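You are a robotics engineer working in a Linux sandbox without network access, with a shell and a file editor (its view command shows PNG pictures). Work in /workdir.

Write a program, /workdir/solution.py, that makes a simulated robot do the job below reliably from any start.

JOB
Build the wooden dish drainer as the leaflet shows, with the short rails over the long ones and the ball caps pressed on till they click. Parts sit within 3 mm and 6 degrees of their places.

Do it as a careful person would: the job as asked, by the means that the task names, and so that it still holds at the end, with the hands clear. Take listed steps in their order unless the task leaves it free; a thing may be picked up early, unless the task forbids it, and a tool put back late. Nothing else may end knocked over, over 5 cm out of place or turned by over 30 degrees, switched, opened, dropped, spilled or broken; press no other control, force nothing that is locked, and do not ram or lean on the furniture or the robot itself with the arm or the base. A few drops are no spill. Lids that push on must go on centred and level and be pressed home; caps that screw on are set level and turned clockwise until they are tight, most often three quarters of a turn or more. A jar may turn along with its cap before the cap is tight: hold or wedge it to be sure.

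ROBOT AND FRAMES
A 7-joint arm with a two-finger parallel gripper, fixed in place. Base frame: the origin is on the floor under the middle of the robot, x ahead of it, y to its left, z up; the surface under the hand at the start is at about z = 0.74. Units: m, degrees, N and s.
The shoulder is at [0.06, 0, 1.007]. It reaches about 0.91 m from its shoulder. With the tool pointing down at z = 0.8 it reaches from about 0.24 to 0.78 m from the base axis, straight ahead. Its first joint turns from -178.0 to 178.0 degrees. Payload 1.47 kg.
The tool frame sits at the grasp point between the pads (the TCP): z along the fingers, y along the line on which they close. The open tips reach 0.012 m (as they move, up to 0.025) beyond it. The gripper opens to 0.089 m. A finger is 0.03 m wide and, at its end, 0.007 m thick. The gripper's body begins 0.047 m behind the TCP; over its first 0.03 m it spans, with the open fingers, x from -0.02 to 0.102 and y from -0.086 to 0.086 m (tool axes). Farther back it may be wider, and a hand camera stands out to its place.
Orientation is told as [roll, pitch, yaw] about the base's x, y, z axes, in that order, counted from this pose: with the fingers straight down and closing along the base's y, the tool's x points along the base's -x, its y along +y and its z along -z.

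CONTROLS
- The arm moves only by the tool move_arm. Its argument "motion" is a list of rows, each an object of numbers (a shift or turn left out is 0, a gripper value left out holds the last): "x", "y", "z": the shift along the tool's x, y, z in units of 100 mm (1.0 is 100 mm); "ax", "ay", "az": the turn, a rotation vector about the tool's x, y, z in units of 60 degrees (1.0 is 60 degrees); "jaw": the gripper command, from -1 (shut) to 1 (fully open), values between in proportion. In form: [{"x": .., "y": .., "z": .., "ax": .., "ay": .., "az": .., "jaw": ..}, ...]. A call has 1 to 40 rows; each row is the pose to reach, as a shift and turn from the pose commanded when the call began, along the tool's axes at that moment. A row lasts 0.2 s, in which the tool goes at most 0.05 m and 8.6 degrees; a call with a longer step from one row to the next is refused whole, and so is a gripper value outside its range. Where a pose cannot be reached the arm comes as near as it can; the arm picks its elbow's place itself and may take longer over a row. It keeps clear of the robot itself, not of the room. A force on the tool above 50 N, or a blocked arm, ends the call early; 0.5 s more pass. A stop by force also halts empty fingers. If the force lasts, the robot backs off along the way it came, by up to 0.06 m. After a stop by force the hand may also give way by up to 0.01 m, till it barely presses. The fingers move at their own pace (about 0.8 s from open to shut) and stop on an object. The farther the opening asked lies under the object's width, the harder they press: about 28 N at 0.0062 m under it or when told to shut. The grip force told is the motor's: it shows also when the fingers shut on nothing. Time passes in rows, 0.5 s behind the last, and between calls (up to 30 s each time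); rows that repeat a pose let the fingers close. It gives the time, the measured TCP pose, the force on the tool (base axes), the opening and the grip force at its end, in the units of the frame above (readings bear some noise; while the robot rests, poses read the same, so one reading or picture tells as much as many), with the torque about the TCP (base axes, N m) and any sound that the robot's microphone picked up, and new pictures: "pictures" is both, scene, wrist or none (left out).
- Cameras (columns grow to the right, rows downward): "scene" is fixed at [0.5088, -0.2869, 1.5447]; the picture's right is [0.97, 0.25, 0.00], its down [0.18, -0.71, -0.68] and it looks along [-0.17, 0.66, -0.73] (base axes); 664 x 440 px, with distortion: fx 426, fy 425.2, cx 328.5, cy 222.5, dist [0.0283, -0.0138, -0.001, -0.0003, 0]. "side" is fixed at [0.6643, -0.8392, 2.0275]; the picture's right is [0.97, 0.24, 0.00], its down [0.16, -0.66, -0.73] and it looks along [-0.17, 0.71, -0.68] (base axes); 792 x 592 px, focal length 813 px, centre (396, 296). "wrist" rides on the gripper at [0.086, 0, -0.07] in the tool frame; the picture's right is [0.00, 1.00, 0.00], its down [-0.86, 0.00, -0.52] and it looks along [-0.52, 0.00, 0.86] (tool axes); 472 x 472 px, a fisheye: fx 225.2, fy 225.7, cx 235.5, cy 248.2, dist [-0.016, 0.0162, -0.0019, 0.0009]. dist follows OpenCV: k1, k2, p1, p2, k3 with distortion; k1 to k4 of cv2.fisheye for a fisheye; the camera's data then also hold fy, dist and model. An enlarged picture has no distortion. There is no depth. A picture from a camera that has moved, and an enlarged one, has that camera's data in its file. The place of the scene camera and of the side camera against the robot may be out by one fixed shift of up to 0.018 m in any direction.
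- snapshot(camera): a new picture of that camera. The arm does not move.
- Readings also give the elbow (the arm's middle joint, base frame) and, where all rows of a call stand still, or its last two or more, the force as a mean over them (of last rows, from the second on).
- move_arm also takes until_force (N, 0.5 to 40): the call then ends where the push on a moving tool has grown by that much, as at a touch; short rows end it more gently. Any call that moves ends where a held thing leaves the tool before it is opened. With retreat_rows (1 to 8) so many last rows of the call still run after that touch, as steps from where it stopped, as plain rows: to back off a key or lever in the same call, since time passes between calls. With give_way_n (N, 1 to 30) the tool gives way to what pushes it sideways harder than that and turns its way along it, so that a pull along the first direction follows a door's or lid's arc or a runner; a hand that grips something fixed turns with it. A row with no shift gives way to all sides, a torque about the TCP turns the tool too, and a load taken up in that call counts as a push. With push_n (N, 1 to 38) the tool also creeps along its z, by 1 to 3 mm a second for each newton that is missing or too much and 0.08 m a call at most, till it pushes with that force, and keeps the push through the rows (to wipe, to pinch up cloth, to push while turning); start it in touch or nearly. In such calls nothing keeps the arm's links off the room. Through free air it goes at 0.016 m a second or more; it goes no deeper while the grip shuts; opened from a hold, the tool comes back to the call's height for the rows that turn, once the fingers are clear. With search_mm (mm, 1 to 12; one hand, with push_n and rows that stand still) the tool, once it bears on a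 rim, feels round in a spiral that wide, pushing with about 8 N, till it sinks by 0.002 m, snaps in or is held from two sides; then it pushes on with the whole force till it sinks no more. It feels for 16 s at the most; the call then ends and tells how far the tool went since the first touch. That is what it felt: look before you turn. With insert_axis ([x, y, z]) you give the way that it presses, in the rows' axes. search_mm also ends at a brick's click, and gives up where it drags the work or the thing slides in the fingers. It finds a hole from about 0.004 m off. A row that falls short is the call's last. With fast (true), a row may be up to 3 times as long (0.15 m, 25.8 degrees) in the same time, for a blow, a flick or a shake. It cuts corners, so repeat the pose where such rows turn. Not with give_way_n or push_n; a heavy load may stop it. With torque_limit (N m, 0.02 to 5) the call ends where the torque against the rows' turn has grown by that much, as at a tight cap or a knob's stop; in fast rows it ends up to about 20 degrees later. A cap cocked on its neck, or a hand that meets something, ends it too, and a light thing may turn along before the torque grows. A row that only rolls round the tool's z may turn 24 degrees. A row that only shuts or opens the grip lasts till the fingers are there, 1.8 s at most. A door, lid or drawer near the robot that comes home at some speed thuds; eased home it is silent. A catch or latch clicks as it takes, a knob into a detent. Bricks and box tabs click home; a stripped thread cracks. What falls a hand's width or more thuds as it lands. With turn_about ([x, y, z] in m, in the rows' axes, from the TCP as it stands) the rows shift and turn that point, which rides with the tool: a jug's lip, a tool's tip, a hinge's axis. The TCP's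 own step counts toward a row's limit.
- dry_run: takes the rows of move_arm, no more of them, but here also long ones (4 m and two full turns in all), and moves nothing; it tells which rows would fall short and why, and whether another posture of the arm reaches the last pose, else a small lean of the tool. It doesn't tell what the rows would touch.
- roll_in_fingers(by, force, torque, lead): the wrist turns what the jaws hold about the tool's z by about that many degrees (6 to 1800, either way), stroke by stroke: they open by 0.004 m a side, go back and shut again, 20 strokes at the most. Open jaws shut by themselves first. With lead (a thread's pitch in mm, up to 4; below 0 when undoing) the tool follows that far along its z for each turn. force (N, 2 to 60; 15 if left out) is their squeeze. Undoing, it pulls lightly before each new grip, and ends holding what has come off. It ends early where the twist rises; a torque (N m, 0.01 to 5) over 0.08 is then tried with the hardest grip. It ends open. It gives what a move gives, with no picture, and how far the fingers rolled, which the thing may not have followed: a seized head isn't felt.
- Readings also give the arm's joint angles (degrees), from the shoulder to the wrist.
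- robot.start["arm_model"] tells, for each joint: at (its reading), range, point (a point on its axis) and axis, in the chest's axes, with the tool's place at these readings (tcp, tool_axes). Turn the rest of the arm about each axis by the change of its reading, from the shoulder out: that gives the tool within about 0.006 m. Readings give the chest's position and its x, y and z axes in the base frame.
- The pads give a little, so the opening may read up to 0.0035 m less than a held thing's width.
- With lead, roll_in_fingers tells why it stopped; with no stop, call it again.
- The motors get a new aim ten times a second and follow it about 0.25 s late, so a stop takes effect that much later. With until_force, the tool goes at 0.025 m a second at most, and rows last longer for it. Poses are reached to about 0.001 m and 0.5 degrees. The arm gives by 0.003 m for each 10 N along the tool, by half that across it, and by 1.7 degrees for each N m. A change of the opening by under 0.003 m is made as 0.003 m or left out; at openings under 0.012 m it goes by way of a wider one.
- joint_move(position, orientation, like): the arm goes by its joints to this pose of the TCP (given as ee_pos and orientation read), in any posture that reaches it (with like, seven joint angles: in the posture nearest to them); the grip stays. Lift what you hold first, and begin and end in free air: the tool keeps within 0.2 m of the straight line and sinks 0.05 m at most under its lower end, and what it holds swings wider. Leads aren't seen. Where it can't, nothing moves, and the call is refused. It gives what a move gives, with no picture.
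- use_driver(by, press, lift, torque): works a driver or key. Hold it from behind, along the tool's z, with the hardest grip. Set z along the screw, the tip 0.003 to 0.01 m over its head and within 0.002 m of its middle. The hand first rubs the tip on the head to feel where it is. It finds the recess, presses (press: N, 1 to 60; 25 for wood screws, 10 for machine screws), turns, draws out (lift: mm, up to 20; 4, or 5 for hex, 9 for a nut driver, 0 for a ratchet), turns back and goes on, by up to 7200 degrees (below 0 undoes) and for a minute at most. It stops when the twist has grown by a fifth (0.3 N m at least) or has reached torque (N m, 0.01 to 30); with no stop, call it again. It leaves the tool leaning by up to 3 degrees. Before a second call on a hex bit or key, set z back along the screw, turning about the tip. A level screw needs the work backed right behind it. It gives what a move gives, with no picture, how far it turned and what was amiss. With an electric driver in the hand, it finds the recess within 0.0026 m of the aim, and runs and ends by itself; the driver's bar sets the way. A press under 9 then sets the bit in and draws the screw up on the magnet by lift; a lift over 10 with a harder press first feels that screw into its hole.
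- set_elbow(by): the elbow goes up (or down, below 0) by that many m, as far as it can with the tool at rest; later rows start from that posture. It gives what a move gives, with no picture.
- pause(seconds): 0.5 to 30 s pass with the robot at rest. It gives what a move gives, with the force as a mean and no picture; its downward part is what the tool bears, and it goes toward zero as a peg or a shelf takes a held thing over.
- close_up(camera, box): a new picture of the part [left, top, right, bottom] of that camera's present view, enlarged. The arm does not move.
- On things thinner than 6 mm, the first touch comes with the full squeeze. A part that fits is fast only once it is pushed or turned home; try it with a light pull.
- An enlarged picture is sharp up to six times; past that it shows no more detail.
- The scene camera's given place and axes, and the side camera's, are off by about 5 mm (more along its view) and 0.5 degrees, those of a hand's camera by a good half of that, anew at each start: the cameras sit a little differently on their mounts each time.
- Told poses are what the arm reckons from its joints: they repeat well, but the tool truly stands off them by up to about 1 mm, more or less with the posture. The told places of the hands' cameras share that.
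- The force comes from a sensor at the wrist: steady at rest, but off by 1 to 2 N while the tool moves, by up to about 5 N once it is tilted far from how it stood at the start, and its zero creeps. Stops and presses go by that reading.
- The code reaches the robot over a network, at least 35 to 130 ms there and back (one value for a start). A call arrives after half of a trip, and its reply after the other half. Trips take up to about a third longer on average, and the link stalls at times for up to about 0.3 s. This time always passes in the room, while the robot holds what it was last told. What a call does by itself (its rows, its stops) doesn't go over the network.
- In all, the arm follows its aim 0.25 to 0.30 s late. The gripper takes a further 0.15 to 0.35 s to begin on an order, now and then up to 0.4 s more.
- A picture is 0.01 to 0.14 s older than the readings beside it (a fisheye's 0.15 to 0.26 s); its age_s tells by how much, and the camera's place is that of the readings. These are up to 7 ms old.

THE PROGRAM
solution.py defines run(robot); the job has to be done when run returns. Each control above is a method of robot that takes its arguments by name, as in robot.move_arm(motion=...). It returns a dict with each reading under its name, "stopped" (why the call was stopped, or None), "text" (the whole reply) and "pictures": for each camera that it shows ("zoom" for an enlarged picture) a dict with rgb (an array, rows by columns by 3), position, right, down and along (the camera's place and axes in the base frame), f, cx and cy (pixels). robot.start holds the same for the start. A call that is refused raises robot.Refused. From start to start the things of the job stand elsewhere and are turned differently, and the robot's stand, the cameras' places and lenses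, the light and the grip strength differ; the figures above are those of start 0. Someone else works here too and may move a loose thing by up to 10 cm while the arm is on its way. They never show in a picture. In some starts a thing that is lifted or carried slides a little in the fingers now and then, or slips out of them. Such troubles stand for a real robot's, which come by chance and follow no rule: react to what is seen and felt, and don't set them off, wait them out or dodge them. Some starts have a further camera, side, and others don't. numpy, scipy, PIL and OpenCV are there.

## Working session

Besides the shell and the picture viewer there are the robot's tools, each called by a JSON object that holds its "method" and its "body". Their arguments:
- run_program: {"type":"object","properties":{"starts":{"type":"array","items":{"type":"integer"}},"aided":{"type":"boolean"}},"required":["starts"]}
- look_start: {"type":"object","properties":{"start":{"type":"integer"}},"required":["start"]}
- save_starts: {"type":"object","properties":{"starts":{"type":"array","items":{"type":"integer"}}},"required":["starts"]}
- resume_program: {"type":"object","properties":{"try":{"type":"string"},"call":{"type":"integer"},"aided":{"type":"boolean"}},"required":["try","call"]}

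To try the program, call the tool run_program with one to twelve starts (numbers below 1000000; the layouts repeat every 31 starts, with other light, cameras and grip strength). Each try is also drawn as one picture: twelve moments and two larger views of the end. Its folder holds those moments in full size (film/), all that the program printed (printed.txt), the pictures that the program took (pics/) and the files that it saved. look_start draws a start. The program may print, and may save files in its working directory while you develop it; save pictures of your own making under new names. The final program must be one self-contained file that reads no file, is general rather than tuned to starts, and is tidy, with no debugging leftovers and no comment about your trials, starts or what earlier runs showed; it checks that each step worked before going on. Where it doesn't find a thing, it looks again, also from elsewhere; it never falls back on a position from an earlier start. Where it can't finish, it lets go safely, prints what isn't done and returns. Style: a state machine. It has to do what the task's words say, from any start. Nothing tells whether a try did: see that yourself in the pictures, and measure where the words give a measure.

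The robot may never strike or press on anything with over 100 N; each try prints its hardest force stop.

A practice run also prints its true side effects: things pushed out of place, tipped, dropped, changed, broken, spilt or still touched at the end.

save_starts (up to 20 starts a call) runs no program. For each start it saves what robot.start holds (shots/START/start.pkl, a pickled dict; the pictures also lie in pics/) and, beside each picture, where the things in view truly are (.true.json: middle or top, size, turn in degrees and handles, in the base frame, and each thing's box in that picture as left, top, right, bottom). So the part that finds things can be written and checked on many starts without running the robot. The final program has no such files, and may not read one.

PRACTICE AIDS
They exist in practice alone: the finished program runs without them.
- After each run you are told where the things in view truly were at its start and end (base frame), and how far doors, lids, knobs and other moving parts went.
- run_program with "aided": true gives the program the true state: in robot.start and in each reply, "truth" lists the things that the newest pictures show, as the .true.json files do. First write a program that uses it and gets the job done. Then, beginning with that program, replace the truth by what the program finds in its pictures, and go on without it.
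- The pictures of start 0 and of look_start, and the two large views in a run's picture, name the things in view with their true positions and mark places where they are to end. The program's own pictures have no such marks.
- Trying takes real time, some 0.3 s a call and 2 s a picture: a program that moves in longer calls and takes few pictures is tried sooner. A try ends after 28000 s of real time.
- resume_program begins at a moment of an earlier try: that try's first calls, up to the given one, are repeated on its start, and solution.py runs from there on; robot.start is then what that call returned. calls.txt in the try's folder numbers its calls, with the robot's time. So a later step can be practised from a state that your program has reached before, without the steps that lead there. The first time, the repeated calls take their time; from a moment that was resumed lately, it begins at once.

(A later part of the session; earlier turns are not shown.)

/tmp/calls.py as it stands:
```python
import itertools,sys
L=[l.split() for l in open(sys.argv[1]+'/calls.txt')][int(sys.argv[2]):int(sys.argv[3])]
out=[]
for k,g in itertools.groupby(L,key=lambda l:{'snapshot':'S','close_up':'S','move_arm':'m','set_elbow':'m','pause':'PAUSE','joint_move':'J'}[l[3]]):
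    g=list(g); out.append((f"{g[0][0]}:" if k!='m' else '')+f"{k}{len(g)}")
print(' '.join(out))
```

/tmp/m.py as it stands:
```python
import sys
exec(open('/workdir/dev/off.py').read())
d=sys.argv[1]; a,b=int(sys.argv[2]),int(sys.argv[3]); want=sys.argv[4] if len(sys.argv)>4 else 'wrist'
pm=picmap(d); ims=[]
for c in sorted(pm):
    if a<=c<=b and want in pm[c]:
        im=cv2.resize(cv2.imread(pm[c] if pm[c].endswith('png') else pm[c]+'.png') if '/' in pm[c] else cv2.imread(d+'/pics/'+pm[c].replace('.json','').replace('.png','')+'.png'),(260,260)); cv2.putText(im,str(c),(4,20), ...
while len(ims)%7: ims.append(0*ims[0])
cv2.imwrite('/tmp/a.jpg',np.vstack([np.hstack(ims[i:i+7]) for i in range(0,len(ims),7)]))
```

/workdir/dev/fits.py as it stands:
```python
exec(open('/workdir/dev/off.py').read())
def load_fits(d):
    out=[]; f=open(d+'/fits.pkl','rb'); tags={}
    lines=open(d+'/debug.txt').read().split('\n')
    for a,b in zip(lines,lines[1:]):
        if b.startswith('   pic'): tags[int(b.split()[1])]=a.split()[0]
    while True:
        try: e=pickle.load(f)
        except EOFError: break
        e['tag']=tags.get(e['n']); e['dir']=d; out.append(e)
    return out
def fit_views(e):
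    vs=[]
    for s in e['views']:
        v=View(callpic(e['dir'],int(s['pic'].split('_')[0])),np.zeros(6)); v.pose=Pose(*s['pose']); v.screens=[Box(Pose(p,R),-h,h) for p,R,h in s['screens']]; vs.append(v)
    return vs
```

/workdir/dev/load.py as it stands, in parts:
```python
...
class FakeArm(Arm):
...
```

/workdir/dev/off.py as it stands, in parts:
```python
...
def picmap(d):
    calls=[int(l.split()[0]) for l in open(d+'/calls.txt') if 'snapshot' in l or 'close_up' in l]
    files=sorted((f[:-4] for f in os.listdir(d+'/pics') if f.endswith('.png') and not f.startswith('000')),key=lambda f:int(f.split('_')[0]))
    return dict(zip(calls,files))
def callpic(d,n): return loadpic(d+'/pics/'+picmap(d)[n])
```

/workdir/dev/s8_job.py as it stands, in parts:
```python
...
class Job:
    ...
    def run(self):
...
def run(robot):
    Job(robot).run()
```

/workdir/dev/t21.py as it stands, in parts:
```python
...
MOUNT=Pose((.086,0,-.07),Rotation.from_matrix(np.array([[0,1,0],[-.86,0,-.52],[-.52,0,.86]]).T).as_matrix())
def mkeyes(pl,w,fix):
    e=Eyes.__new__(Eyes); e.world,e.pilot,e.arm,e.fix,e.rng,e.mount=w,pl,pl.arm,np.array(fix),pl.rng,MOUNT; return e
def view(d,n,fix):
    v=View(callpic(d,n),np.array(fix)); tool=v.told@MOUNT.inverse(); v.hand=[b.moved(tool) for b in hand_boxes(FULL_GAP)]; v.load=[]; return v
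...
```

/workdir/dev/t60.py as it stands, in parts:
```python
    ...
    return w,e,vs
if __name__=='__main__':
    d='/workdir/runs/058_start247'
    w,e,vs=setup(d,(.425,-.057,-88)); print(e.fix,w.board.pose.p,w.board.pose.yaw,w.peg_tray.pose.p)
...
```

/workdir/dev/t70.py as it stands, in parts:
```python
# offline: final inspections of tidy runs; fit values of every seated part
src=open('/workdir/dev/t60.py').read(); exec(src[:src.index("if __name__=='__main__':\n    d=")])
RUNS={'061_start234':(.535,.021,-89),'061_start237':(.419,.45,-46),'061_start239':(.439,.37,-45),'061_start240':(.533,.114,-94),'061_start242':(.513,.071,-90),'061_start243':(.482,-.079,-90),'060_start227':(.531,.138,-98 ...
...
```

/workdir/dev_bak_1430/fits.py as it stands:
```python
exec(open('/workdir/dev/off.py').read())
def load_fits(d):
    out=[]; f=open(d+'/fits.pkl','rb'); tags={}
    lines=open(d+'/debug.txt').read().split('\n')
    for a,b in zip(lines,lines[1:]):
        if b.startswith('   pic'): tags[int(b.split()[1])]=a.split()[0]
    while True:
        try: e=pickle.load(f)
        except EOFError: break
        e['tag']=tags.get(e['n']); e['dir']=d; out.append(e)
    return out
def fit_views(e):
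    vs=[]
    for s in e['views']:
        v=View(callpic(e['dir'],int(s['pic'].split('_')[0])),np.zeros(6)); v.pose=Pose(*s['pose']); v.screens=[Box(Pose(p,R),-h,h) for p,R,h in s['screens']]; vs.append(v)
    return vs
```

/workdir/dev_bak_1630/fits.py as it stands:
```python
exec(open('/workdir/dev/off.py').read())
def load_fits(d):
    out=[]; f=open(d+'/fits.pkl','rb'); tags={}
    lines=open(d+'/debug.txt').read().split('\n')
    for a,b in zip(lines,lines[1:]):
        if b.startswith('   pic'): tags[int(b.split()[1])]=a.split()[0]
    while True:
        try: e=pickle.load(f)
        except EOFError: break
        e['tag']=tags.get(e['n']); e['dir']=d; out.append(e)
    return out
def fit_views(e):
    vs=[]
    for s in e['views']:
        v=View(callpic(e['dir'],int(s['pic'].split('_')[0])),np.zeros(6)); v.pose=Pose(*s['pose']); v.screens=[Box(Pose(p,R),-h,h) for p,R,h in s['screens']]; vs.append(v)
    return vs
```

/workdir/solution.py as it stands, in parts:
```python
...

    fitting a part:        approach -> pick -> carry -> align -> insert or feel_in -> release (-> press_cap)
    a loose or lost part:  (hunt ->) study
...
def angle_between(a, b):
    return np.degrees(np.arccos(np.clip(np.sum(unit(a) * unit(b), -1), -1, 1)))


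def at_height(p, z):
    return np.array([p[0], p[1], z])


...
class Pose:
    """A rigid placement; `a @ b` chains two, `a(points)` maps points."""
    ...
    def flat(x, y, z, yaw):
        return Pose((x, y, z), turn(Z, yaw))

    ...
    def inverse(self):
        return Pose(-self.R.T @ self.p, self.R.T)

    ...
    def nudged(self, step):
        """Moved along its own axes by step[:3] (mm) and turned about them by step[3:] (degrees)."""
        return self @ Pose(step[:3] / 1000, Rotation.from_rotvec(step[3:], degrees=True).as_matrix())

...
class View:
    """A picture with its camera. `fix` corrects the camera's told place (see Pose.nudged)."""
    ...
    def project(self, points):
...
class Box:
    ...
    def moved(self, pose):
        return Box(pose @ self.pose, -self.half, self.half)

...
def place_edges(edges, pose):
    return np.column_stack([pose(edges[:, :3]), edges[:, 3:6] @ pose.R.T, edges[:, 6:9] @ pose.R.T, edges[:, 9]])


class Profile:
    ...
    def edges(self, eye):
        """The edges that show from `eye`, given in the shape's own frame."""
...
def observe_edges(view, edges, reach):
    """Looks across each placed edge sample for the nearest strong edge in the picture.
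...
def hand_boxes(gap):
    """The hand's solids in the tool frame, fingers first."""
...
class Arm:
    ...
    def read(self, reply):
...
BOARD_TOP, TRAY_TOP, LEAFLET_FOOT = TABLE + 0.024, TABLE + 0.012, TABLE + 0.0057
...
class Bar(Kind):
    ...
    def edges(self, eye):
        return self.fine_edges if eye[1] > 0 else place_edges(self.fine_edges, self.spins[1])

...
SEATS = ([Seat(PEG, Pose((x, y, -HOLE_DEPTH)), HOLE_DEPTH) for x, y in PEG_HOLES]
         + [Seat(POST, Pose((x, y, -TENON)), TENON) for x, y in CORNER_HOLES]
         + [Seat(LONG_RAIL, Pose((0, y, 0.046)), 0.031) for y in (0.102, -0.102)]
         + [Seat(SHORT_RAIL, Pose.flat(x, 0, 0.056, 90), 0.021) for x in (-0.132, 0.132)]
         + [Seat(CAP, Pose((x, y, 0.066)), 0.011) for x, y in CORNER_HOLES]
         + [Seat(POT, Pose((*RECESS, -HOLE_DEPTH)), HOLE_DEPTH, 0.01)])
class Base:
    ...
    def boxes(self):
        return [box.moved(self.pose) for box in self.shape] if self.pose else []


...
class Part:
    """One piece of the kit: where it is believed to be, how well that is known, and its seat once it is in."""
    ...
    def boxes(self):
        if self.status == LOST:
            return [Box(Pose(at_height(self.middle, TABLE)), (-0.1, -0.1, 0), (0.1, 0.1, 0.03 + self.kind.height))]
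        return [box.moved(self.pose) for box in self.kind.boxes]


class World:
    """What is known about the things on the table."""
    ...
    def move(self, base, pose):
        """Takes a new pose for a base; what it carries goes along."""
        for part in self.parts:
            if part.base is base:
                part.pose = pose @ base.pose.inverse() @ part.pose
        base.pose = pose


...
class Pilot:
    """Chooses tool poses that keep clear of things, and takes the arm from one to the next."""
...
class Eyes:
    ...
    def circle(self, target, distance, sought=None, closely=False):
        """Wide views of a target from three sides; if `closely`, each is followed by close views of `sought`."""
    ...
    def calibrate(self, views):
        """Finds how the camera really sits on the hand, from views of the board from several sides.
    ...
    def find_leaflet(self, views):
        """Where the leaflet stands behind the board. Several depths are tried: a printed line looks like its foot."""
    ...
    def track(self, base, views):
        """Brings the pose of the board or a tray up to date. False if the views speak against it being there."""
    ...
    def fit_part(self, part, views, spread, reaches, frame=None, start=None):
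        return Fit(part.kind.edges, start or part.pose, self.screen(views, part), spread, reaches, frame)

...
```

View /tmp/a.jpg

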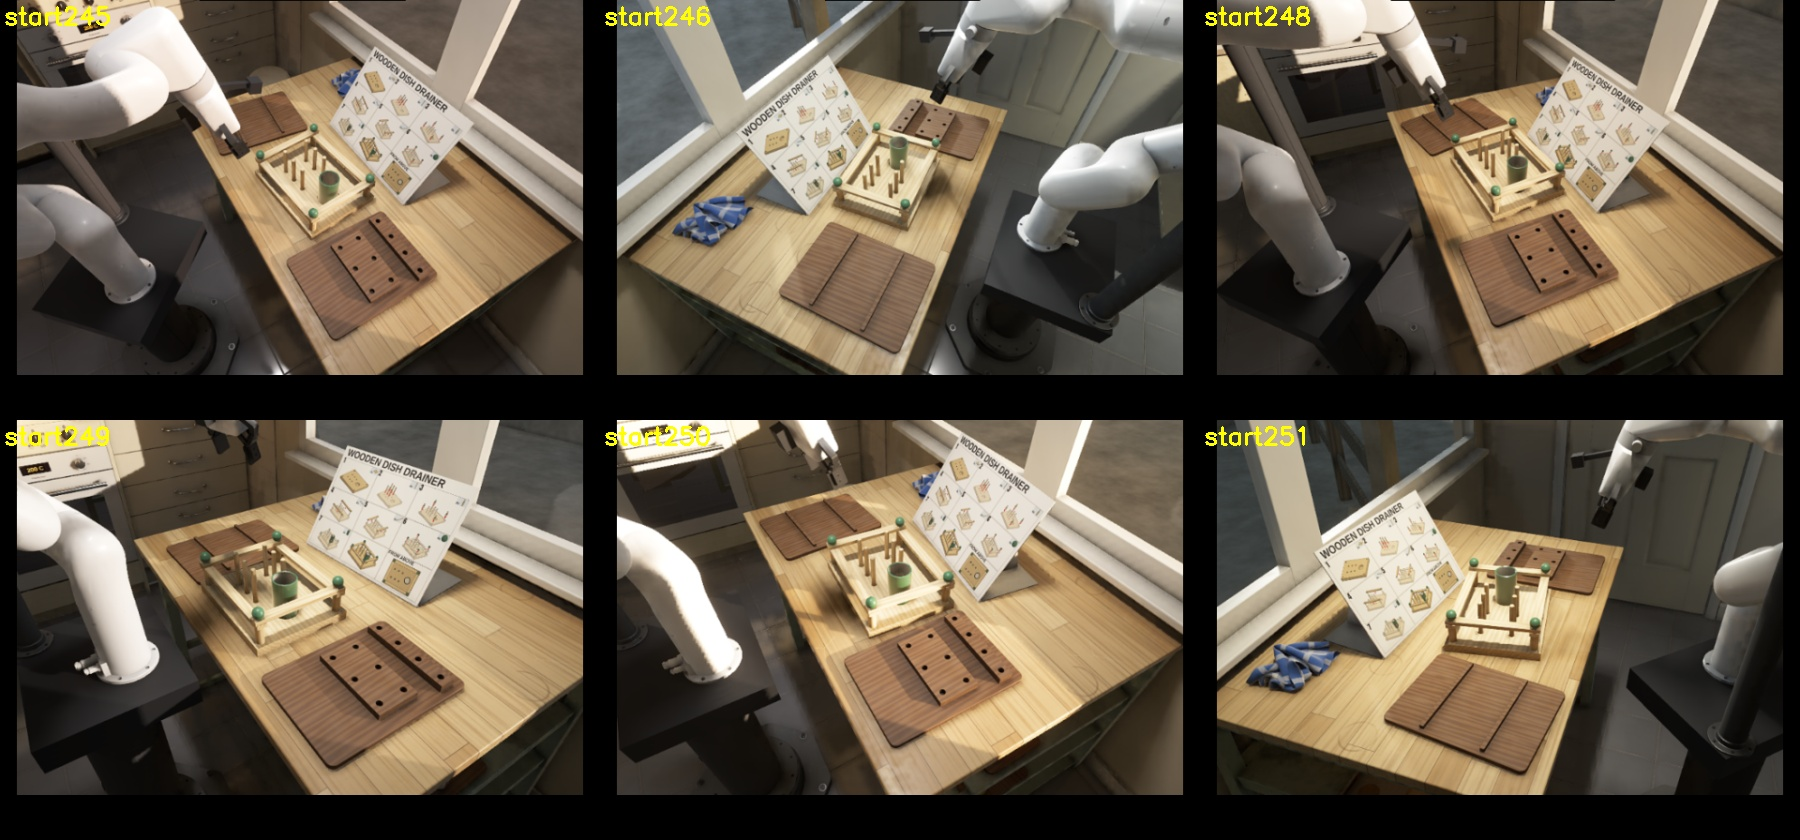

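```bash
cd /workdir; python3 /tmp/m.py runs/062_start245 212 360 zoom; cp /tmp/a.jpg /tmp/b.jpg; python3 /tmp/m.py runs/062_start245 212 360 wrist; sed -n '220,275p' runs/062_start245/calls.txt | tr '\n' ';'
```

```text
220 370.8 s set_elbow;221 375.7 s move_arm;222 375.8 s snapshot;223 375.8 s close_up;224 375.9 s close_up;225 378.6 s move_arm;226 380.4 s move_arm;227 381.9 s move_arm;228 384.1 s move_arm;229 385.3 s move_arm;230 386.5 s move_arm;231 387.7 s move_arm;232 389.2 s pause;233 390.7 s move_arm;234 391.9 s set_elbow;235 393.6 s move_arm;236 393.6 s snapshot;237 393.7 s close_up;238 393.8 s close_up;239 395.9 s move_arm;240 397.8 s move_arm;241 399.3 s move_arm;242 401.5 s move_arm;243 402.8 s move_arm;244 403.9 s move_arm;245 405.1 s move_arm;246 422.4 s move_arm;247 423.6 s move_arm;248 424.8 s move_arm;249 426.3 s pause;250 427.8 s move_arm;251 429.6 s move_arm;252 429.6 s snapshot;253 429.7 s close_up;254 429.7 s close_up;255 432.2 s move_arm;256 434.1 s move_arm;257 435.6 s move_arm;258 437.8 s move_arm;259 439.0 s move_arm;260 440.2 s move_arm;261 441.4 s move_arm;262 442.6 s move_arm;263 460.0 s move_arm;264 461.2 s move_arm;265 462.4 s move_arm;266 463.6 s move_arm;267 464.8 s move_arm;268 466.3 s pause;269 467.8 s move_arm;270 471.4 s move_arm;271 476.0 s move_arm;272 477.6 s move_arm;273 479.7 s move_arm;274 482.3 s move_arm;275 482.4 s snapshot;
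```

View /tmp/a.jpg

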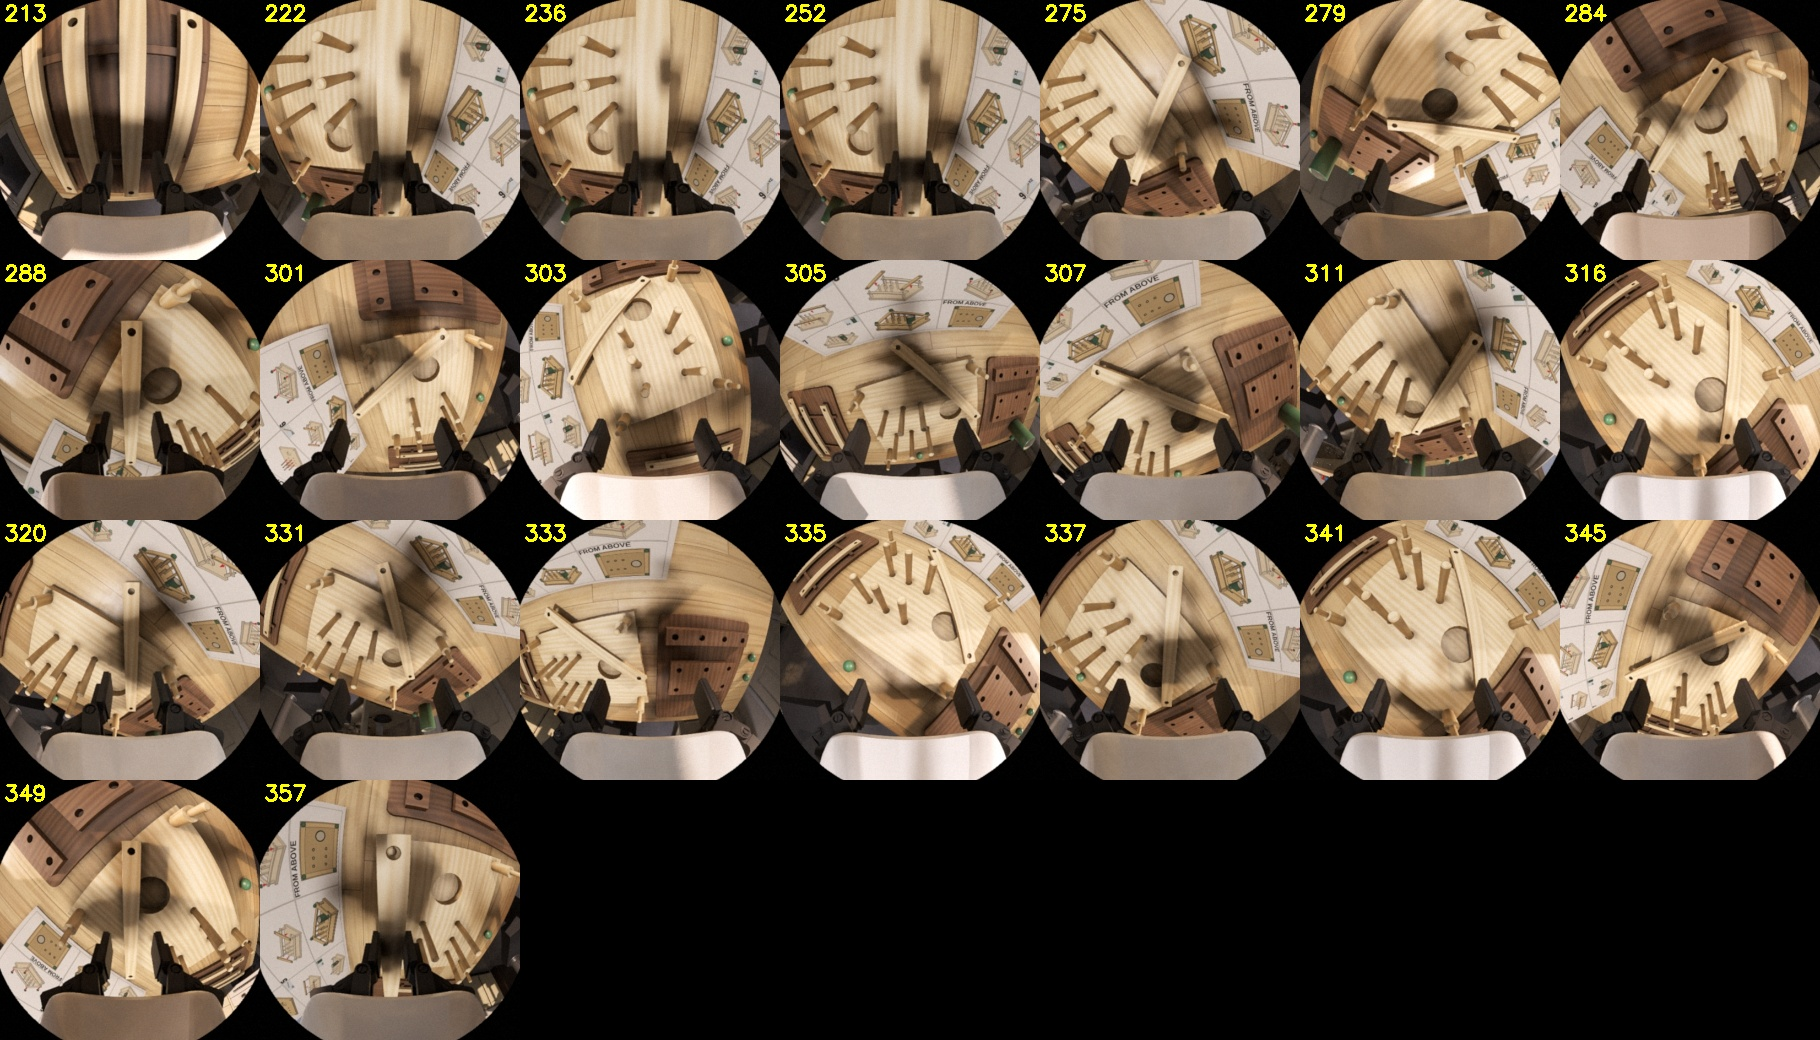

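View /tmp/b.jpg

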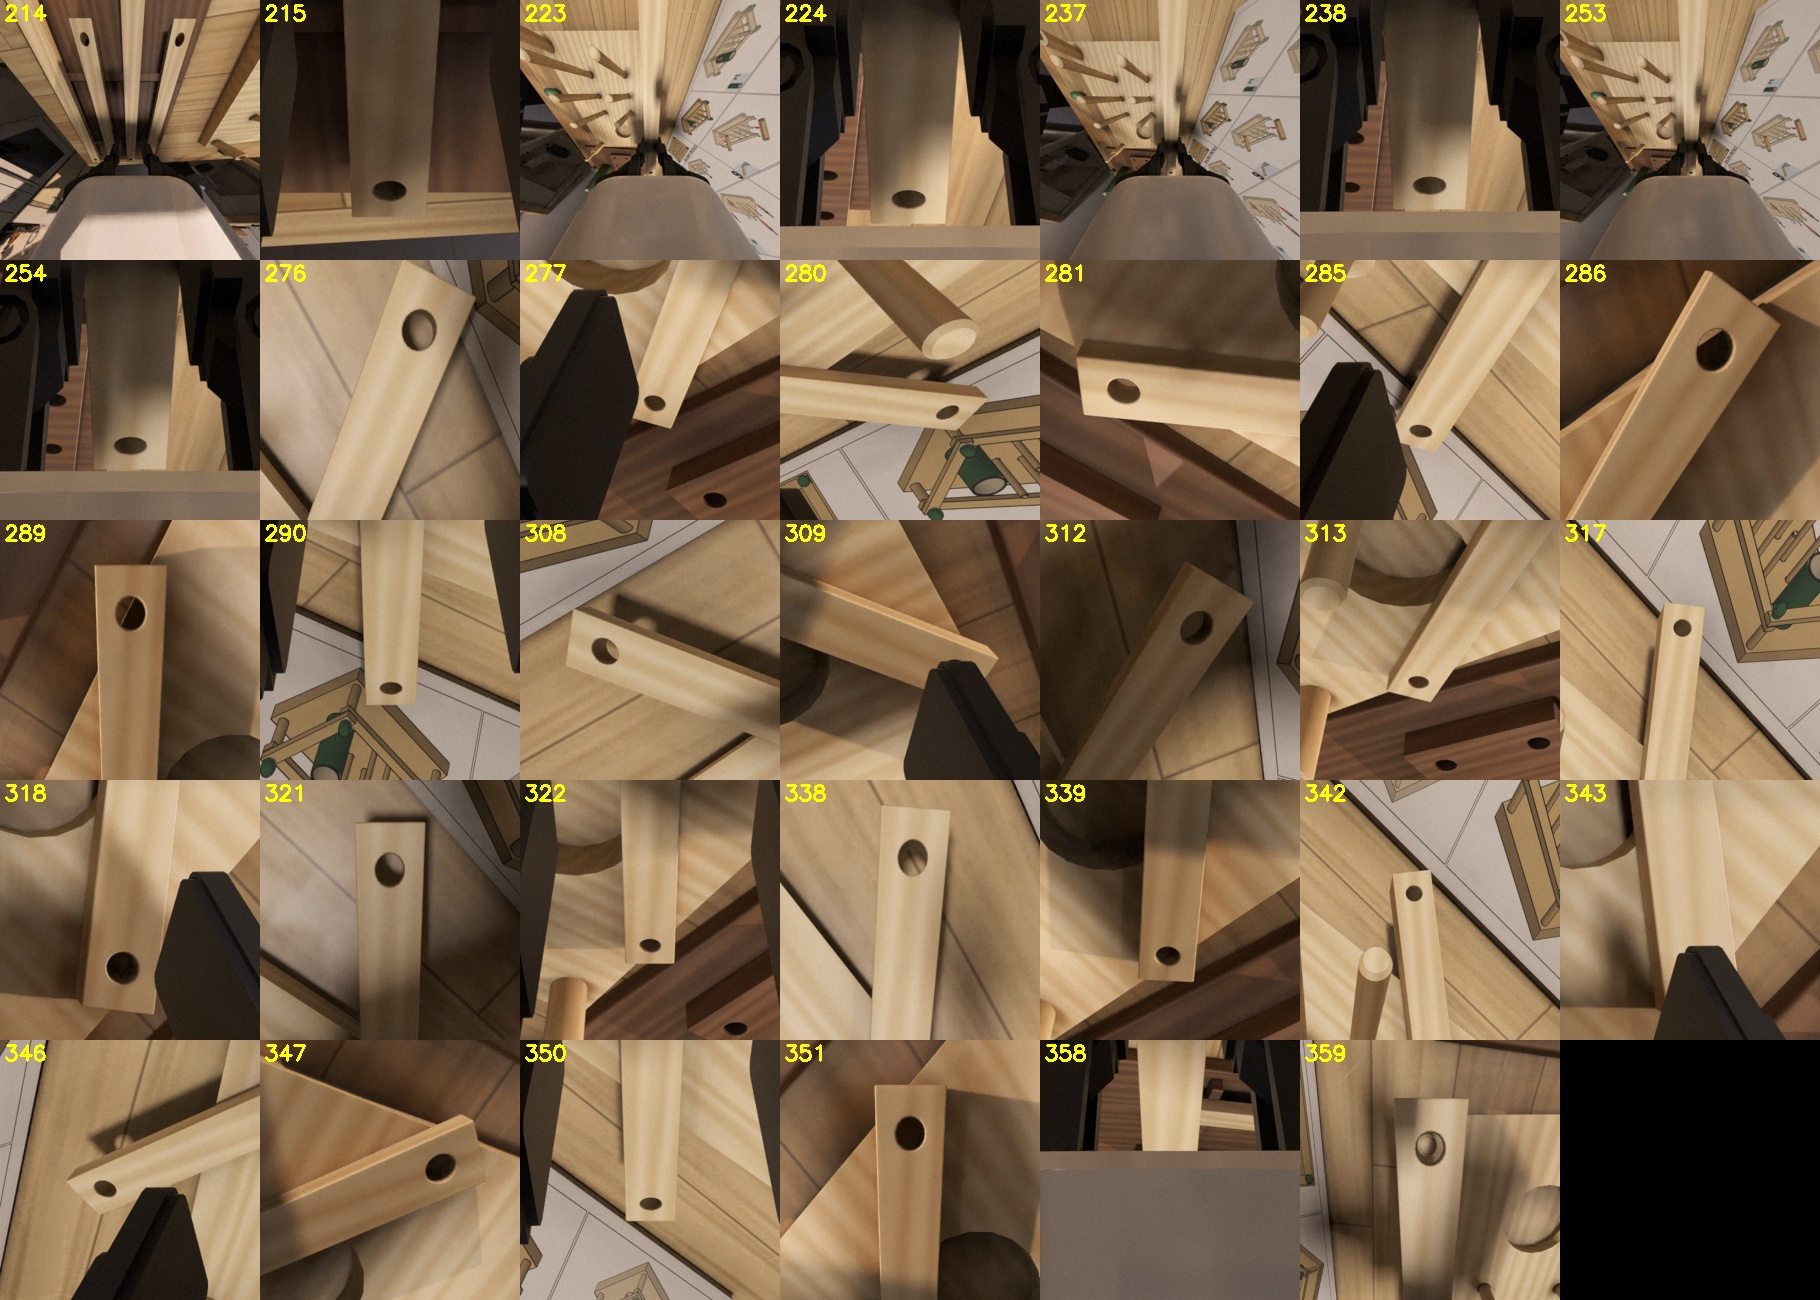

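```bash
cd /workdir; cat > dev/t71.py <<'E'
# offline: far rail alignment of 062_start245
src=open('/workdir/dev/t60.py').read(); exec(src[:src.index("if __name__=='__main__':\n    d=")])
d='/workdir/runs/062_start245'
pm=sorted(picmap(d))
w=World(); w.board.pose=Pose.flat(.443,.426,BOARD_TOP,-39); pl=Pilot(FakeArm(),w); e=mkeyes(pl,w,np.zeros(6))
vs=[view(d,c,np.zeros(6)) for c in pm[1:10]]; e.calibrate(vs); print('fix',e.fix.round(2),w.board.pose.p,w.board.pose.yaw)
w.leaflet=e.find_leaflet(vs[:3])
for s in SEATS[:10]:
    p=Part(s.kind,w.board.pose@s.pose,w.board); p.seat=s; w.parts.append(p)
B0=w.board.pose; seat=SEATS[10]; K=seat.kind
print((B0@seat.pose).p,(B0@SEATS[11].pose).p)
def vw(c,gap):
    v=View(callpic(d,c),e.fix); tool=v.told@MOUNT.inverse(); v.hand=[b.moved(tool) for b in hand_boxes(gap)]; v.load=[]; v.tool=tool; return v
rail=Part(K,Pose.flat(.181,.649,.762,39)); w.parts.append(rail)
views=[vw(c,.05) for c in (213,214,215)]
f=e.fit_part(rail,views,[3,3,0,0,0,2],(.005,.002,.001),Pose(rail.middle)); print('approach',f.change.round(2),f.share,f.doubt.round(2)); rail.pose=f.pose
t0=views[0].tool; print('hover lean',angle_between(t0.R[:,2],-Z),t0.p, (t0.inverse()@rail.pose).p)
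hold=Pose(at_height(t0.p,.767),t0.R); g0=hold.inverse()@rail.pose; print('grip approx',g0.p*1000)
ims=[]
for c in (222,236,252):
    views=[vw(c+k,.023) for k in range(3)]; tool=views[0].tool
    pl.load=rail; rail.pose=tool@g0
    for v in views: v.load=[b for b in rail.boxes()]
    w.move(w.board,B0); ok=e.track(w.board,views); db=B0.inverse()@w.board.pose
    print(c,'board',ok,(db.p*1000).round(2),round(db.yaw,2),'lean',angle_between(tool.R[:,2],-Z).round(2))
    res=[]
    for x in (-8,-4,0,4,8):
      for z in (-8,-4,0,4,8):
        for pitch in (-3,-1.5,0,1.5,3):
            f=e.fit_part(rail,views,[3,.5,3,.3,1.5,.3],(.003,.0015,.0008),tool,tool.nudged(np.array([x,0,z,0,pitch,0.]))@g0)
            rel=(B0@seat.pose).inverse()@f.pose; r2=(tool@g0).inverse()@f.pose
            res.append((f.support,round(f.share,2),(rel.p*1000).round(1).tolist(),Rotation.from_matrix(r2.R).as_rotvec(degrees=True).round(2).tolist(),f.doubt.round(2).tolist(),f))
    res.sort(key=lambda r:-r[0])
    for r in res[:5]+res[40:42]: print('    ',r[:5])
    f=res[0][5]
    for v in views:
        im=cv2.resize(np.clip(v.rgb[...,::-1]*1.2,0,255).astype(np.uint8),(600,600),interpolation=cv2.INTER_CUBIC); k=600/v.width
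        E=K.edges(f.pose.inverse()(v.eye)); ins,seen,pts=observe_edges(v,place_edges(E,f.pose),.0008)
        for u,s_,i in zip((v.project(f.pose(E[:,:3]))+.5)*k,seen,ins):
            if i: cv2.circle(im,(int(u[0]),int(u[1])),1,(0,255,255) if s_ else (0,0,255),-1)
        ims.append(im)
cv2.imwrite('/tmp/a.jpg',np.vstack([np.hstack(ims[i:i+3]) for i in (0,6)]),[1,92])
E
time python3 dev/t71.py; sed -n '/^class Bar/,/^class RailOnEdge/p' solution.py
```

```text
fix [-2.75 -1.43 -3.84  0.01  0.16 -0.04] [0.44241701 0.42663778 0.764     ] -38.9419700074495
[0.50652737 0.50597164 0.81      ] [0.37830664 0.34730392 0.81      ]
approach [-0.79  0.84  0.    0.    0.    0.37] 0.8170731707317073 [0.09 0.08 0.   0.   0.   0.02]
hover lean 0.19842609267529313 [0.1483011  0.62373621 0.81569257] [ 4.14085008e-02 -1.54818032e-05  5.35522120e-02]
grip approx [4.12430876e+01 1.73042961e-02 4.85993412e+00]
222 board True [0.2 0.3 0. ] 0.07 lean 0.02
     (159, np.float64(0.55), [-0.1, 0.7, 47.2], [0.05, 3.71, 0.06], [0.87, 0.04, 0.23, 0.29, 0.15, 0.02])
     (158, np.float64(0.56), [-2.4, 0.7, 47.5], [0.08, 4.04, 0.01], [1.0, 0.05, 0.25, 0.29, 0.17, 0.03])
     (157, np.float64(0.54), [-0.7, 0.7, 47.3], [0.05, 3.8, 0.06], [0.9, 0.04, 0.24, 0.29, 0.16, 0.03])
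     (156, np.float64(0.54), [-0.7, 0.7, 47.2], [0.05, 3.83, 0.06], [0.94, 0.05, 0.24, 0.29, 0.16, 0.03])
     (156, np.float64(0.55), [-1.8, 0.7, 47.5], [0.07, 3.93, 0.04], [0.99, 0.05, 0.25, 0.29, 0.17, 0.03])
     (64, np.float64(0.27), [5.0, 1.7, 61.0], [0.05, 0.28, -0.88], [1.5, 0.06, 0.44, 0.3, 0.34, 0.05])
     (63, np.float64(0.27), [-8.1, 2.2, 61.9], [0.01, 2.32, -0.43], [1.5, 0.06, 0.36, 0.3, 0.29, 0.05])
236 board True [-0.28  0.42  0.  ] 0.1 lean 2.74
     (181, np.float64(0.63), [-2.9, 0.3, 51.1], [0.02, 3.71, 0.12], [0.84, 0.04, 0.22, 0.28, 0.15, 0.02])
     (179, np.float64(0.62), [-3.2, 0.3, 51.0], [0.04, 3.8, 0.11], [0.87, 0.04, 0.23, 0.29, 0.15, 0.02])
     (178, np.float64(0.62), [-4.0, 0.3, 51.1], [0.03, 3.91, 0.1], [0.88, 0.04, 0.23, 0.29, 0.15, 0.03])
     (178, np.float64(0.63), [-4.9, 0.3, 51.3], [0.04, 4.03, 0.09], [0.91, 0.05, 0.24, 0.29, 0.15, 0.03])
     (174, np.float64(0.61), [-2.4, 0.3, 51.0], [0.01, 3.64, 0.12], [0.83, 0.04, 0.22, 0.28, 0.14, 0.02])
     (75, np.float64(0.29), [10.0, 1.5, 64.2], [0.08, -1.03, -0.61], [1.4, 0.05, 0.38, 0.3, 0.26, 0.04])
     (74, np.float64(0.29), [2.3, 1.6, 65.1], [0.04, 0.2, -0.43], [1.67, 0.06, 0.4, 0.3, 0.38, 0.05])
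252 board True [-0.08  0.65  0.  ] 0.14 lean 2.78
     (180, np.float64(0.62), [-3.9, 0.2, 50.6], [0.01, 3.84, 0.13], [0.85, 0.04, 0.22, 0.29, 0.15, 0.02])
     (179, np.float64(0.62), [-4.1, 0.2, 50.7], [0.01, 3.86, 0.13], [0.86, 0.04, 0.22, 0.29, 0.15, 0.02])
     (176, np.float64(0.61), [-3.1, 0.2, 50.5], [0.0, 3.72, 0.14], [0.85, 0.04, 0.22, 0.29, 0.14, 0.02])
     (174, np.float64(0.61), [-4.8, 0.1, 50.8], [0.01, 3.95, 0.12], [0.88, 0.04, 0.23, 0.29, 0.15, 0.03])
     (174, np.float64(0.61), [-4.7, 0.1, 50.8], [0.02, 3.91, 0.12], [0.87, 0.04, 0.23, 0.29, 0.15, 0.03])
     (74, np.float64(0.28), [7.1, 1.4, 64.6], [0.02, -1.09, -0.71], [1.3, 0.05, 0.35, 0.3, 0.25, 0.04])
     (73, np.float64(0.29), [4.4, 1.3, 64.4], [0.02, -0.41, -0.75], [1.34, 0.05, 0.4, 0.3, 0.29, 0.04])
class Bar(Kind):
    """A bar with a hole near each end; its frame is under its middle, with x along it.

    The holes show `mouth` above its middle line.
    """

    axis = X
    spins = [HERE, Pose(R=turn(Z, 180))]
    is_round, is_reversible = False, True
    opening = 0.042

    def __init__(self, name, length, width, height):
        self.name, self.length, self.width, self.height = name, length, width, height
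        self.middle = height / 2 * Z
        self.boxes = [Box(HERE, (-length / 2, -width / 2, 0), (length / 2, width / 2, height))]
        self.spine = np.linspace(-0.5, 0.5, 31) * length, height / 2
        self.mouth = 0.005 * (height < width)
        self.holes = [s * (length / 2 - 0.014) for s in (1, -1)]
        sketch = place_edges(self.sketch(0.03, 4), Pose(-self.middle))[:, :6]
        self.marks = np.vstack([np.column_stack([sketch, np.full(len(sketch), 1 / len(sketch))]),
                                overshoot_marks(X, Y, length / 2, width / 2)])
        self.fine_edges = self.sketch(0.005, 24)

    def sketch(self, spacing, count):
        """The edges that show from above and from the side of its y, with `count` samples round each hole."""
        raise NotImplementedError

    def edges(self, eye):
        return self.fine_edges if eye[1] > 0 else place_edges(self.fine_edges, self.spins[1])

    def pose_at(self, middle, axis):
        return Pose(middle, axes_along(axis) @ turn(Y, -90)) @ Pose(-self.middle)

    def outline(self, middles, axes, eye):
        side = unit(np.cross(Z, axes))
        facing = np.sign(np.sum(side * (eye - middles), 1, keepdims=True))
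        frames = np.stack([axes, facing * side, np.cross(axes, side)], 1)
        return middles[:, None] + self.marks[:, :3] @ frames, self.marks[:, 3:6] @ frames, self.marks[:, 6]

    @staticmethod
    def likely_axes(rng, count):
        slope = rng.normal(0, 0.2, (count, 1)) * (rng.random((count, 1)) < 0.6)
        return unit(level(rng.uniform(0, 360, count)) + slope * Z)

    @staticmethod
    def unrest(tilt):
        return 0.0 if tilt < 1 else np.inf


class Rail(Bar):
    """A rail that lies flat."""

    def __init__(self, name, length):
        super().__init__(name, length, 0.024, 0.010)
        self.grasps = [Grasp(self.width, (x, 0, 0.005), lean, depth, -0.0002 * lean,
                             abs(x - 0.03) * 20 + abs(lean) / 30 + (0.008 - depth) * 600)
                       for x in (-0.04, 0.0, 0.03, 0.045) for lean in (0, 10, 20, 30, -10) for depth in (0.008, 0.003)]
        self.shifts = [Grasp(self.width, (x, 0, 0.005), lean, 0.003, -0.0003 * lean, abs(x) * 40 + abs(lean) / 30)
                       for x in np.linspace(-0.4, 0.4, 9) * length for lean in (0, 15, 30, -15)]
        self.on_edge = RailOnEdge(self)

    def stances(self):
        return [self, self.on_edge]

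    def sketch(self, spacing, count):
        return np.vstack([rectangle_edges(self.length, self.width, self.height, BRIGHT, spacing)]
                         + [arc_edges((x, 0, self.height), 0.005, DARK, count) for x in self.holes])


class RailOnEdge(Bar):
real	0m31.145s
user	0m31.178s
sys	0m0.311s
```

View /tmp/a.jpg

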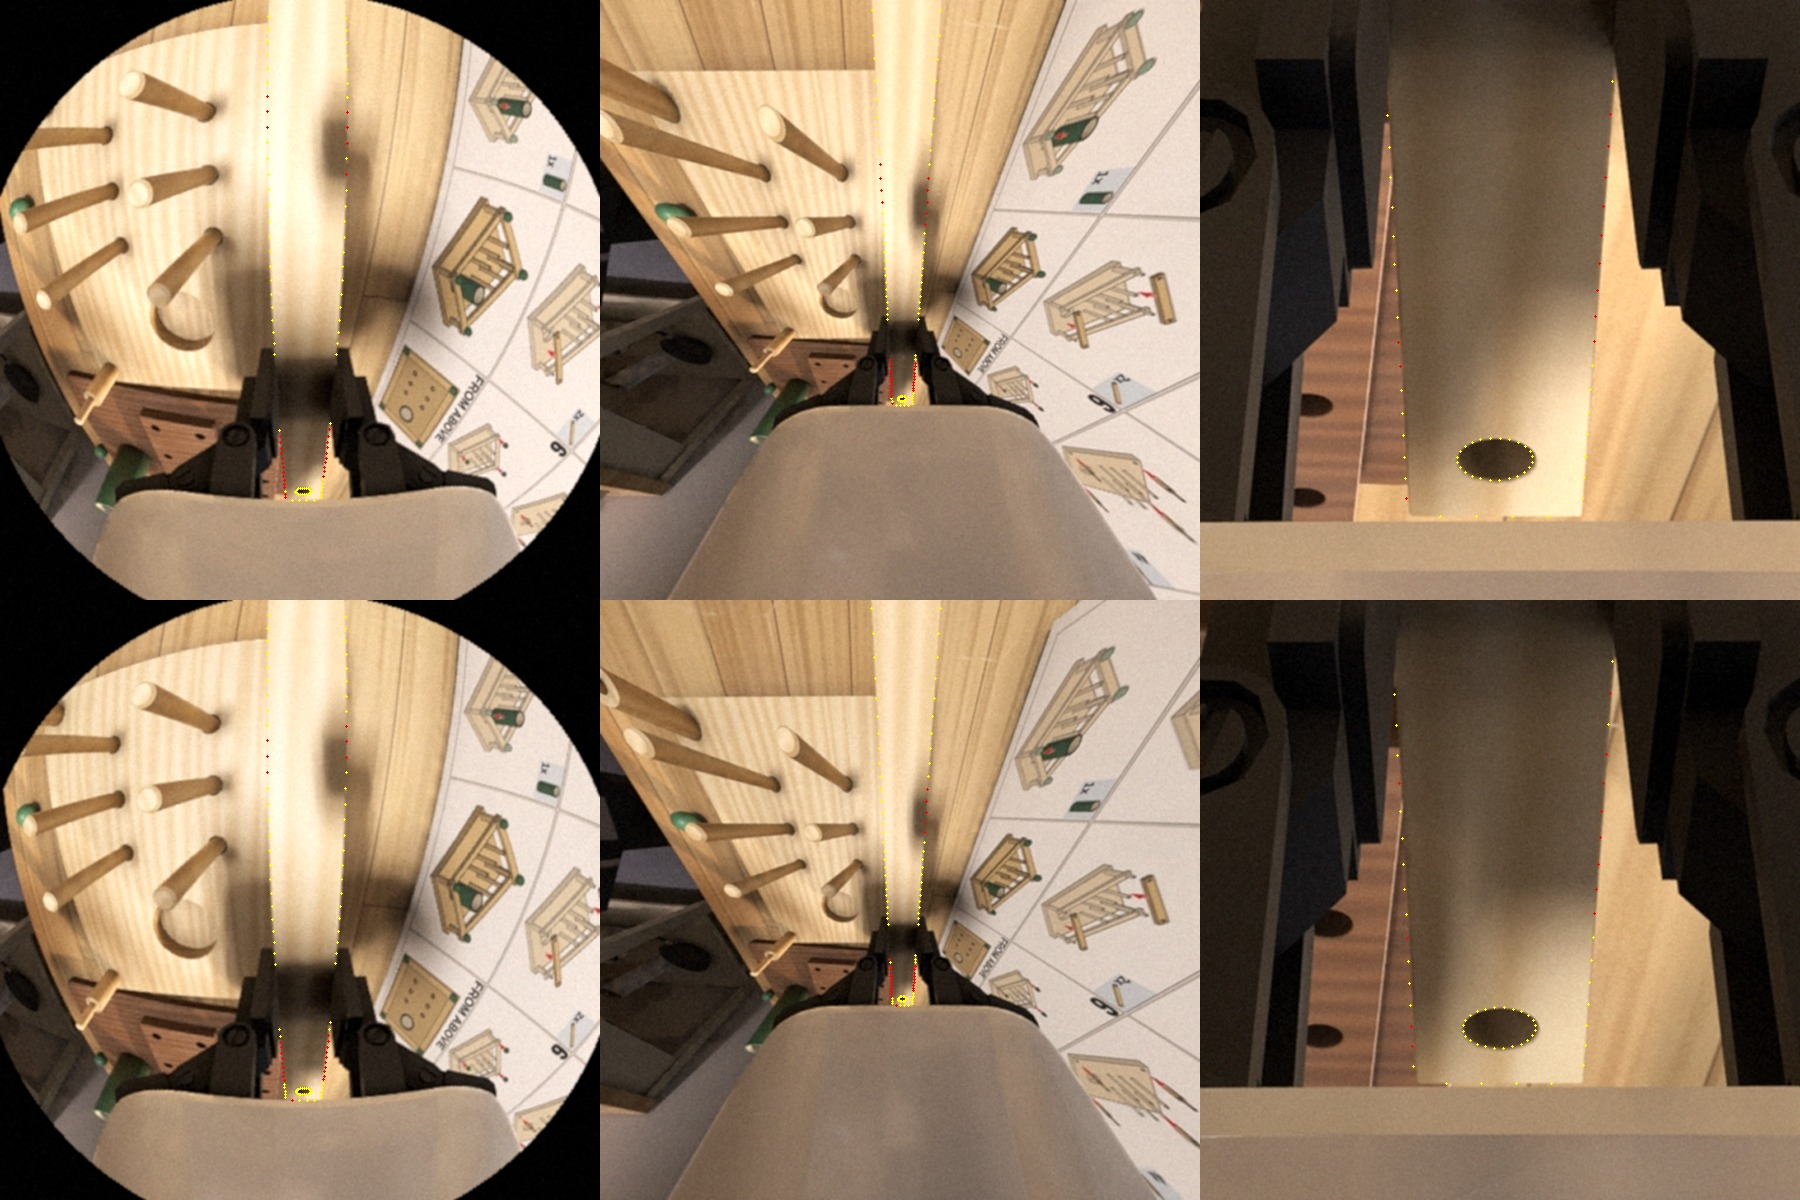

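```bash
cd /workdir; python3 - <<'E'
import subprocess,cv2,numpy as np
rows=[]
for r,a,b,w in (('245',435,480,'zoom'),('246',290,335,'zoom'),('249',372,420,'zoom'),('251',505,548,'wrist')):
    print(r,subprocess.run(['python3','/tmp/calls.py','runs/062_start'+r,str(a),str(b)],capture_output=True,text=True).stdout)
    subprocess.run(['python3','/tmp/m.py','runs/062_start'+r,str(a),str(b),w])
    im=cv2.imread('/tmp/a.jpg'); im=np.hstack([im[i:i+260] for i in range(0,len(im),260)])[:,:260*12]
    im=np.pad(im,((0,0),(0,260*12-im.shape[1]),(0,0))); rows.append(cv2.resize(im,None,fx=.6,fy=.6,interpolation=cv2.INTER_AREA))
cv2.imwrite('/tmp/a.jpg',np.vstack(rows))
E
```

```text
245 436:S1 m1 438:S2 m1 441:S2 m1 444:S2 m4 450:PAUSE1 m3 454:S2 m2 458:S2 m1 461:S2 463:PAUSE1 m3 467:S1 m1 469:S1 m1 471:S1 m1 473:S2 m1 476:S2 m1 479:S2

246 291:S2 m1 294:S2 m1 297:S2 m1 300:S2 m2 304:S2 306:PAUSE1 m3 310:S2 m1 313:S2 m1 316:S2 318:PAUSE1 m2 321:S1 m1 323:S1 m1 325:S1 m1 327:S2 m1 330:S2 m2 334:S2

249 m12 385:S2 m1 388:S2 m1 391:S2 393:PAUSE1 m3 397:S1 m2 400:S1 m2 403:S1 m1 405:S2 m1 408:S2 m1 411:S2 m2 415:S2 m4

251 m1 507:S2 m1 510:S2 m4 516:PAUSE2 m2 520:S1 m1 522:S1 m1 524:S1 m1 526:S2 m1 529:S2 m1 532:S2 m1 535:S2 m5 542:S3 m4
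```

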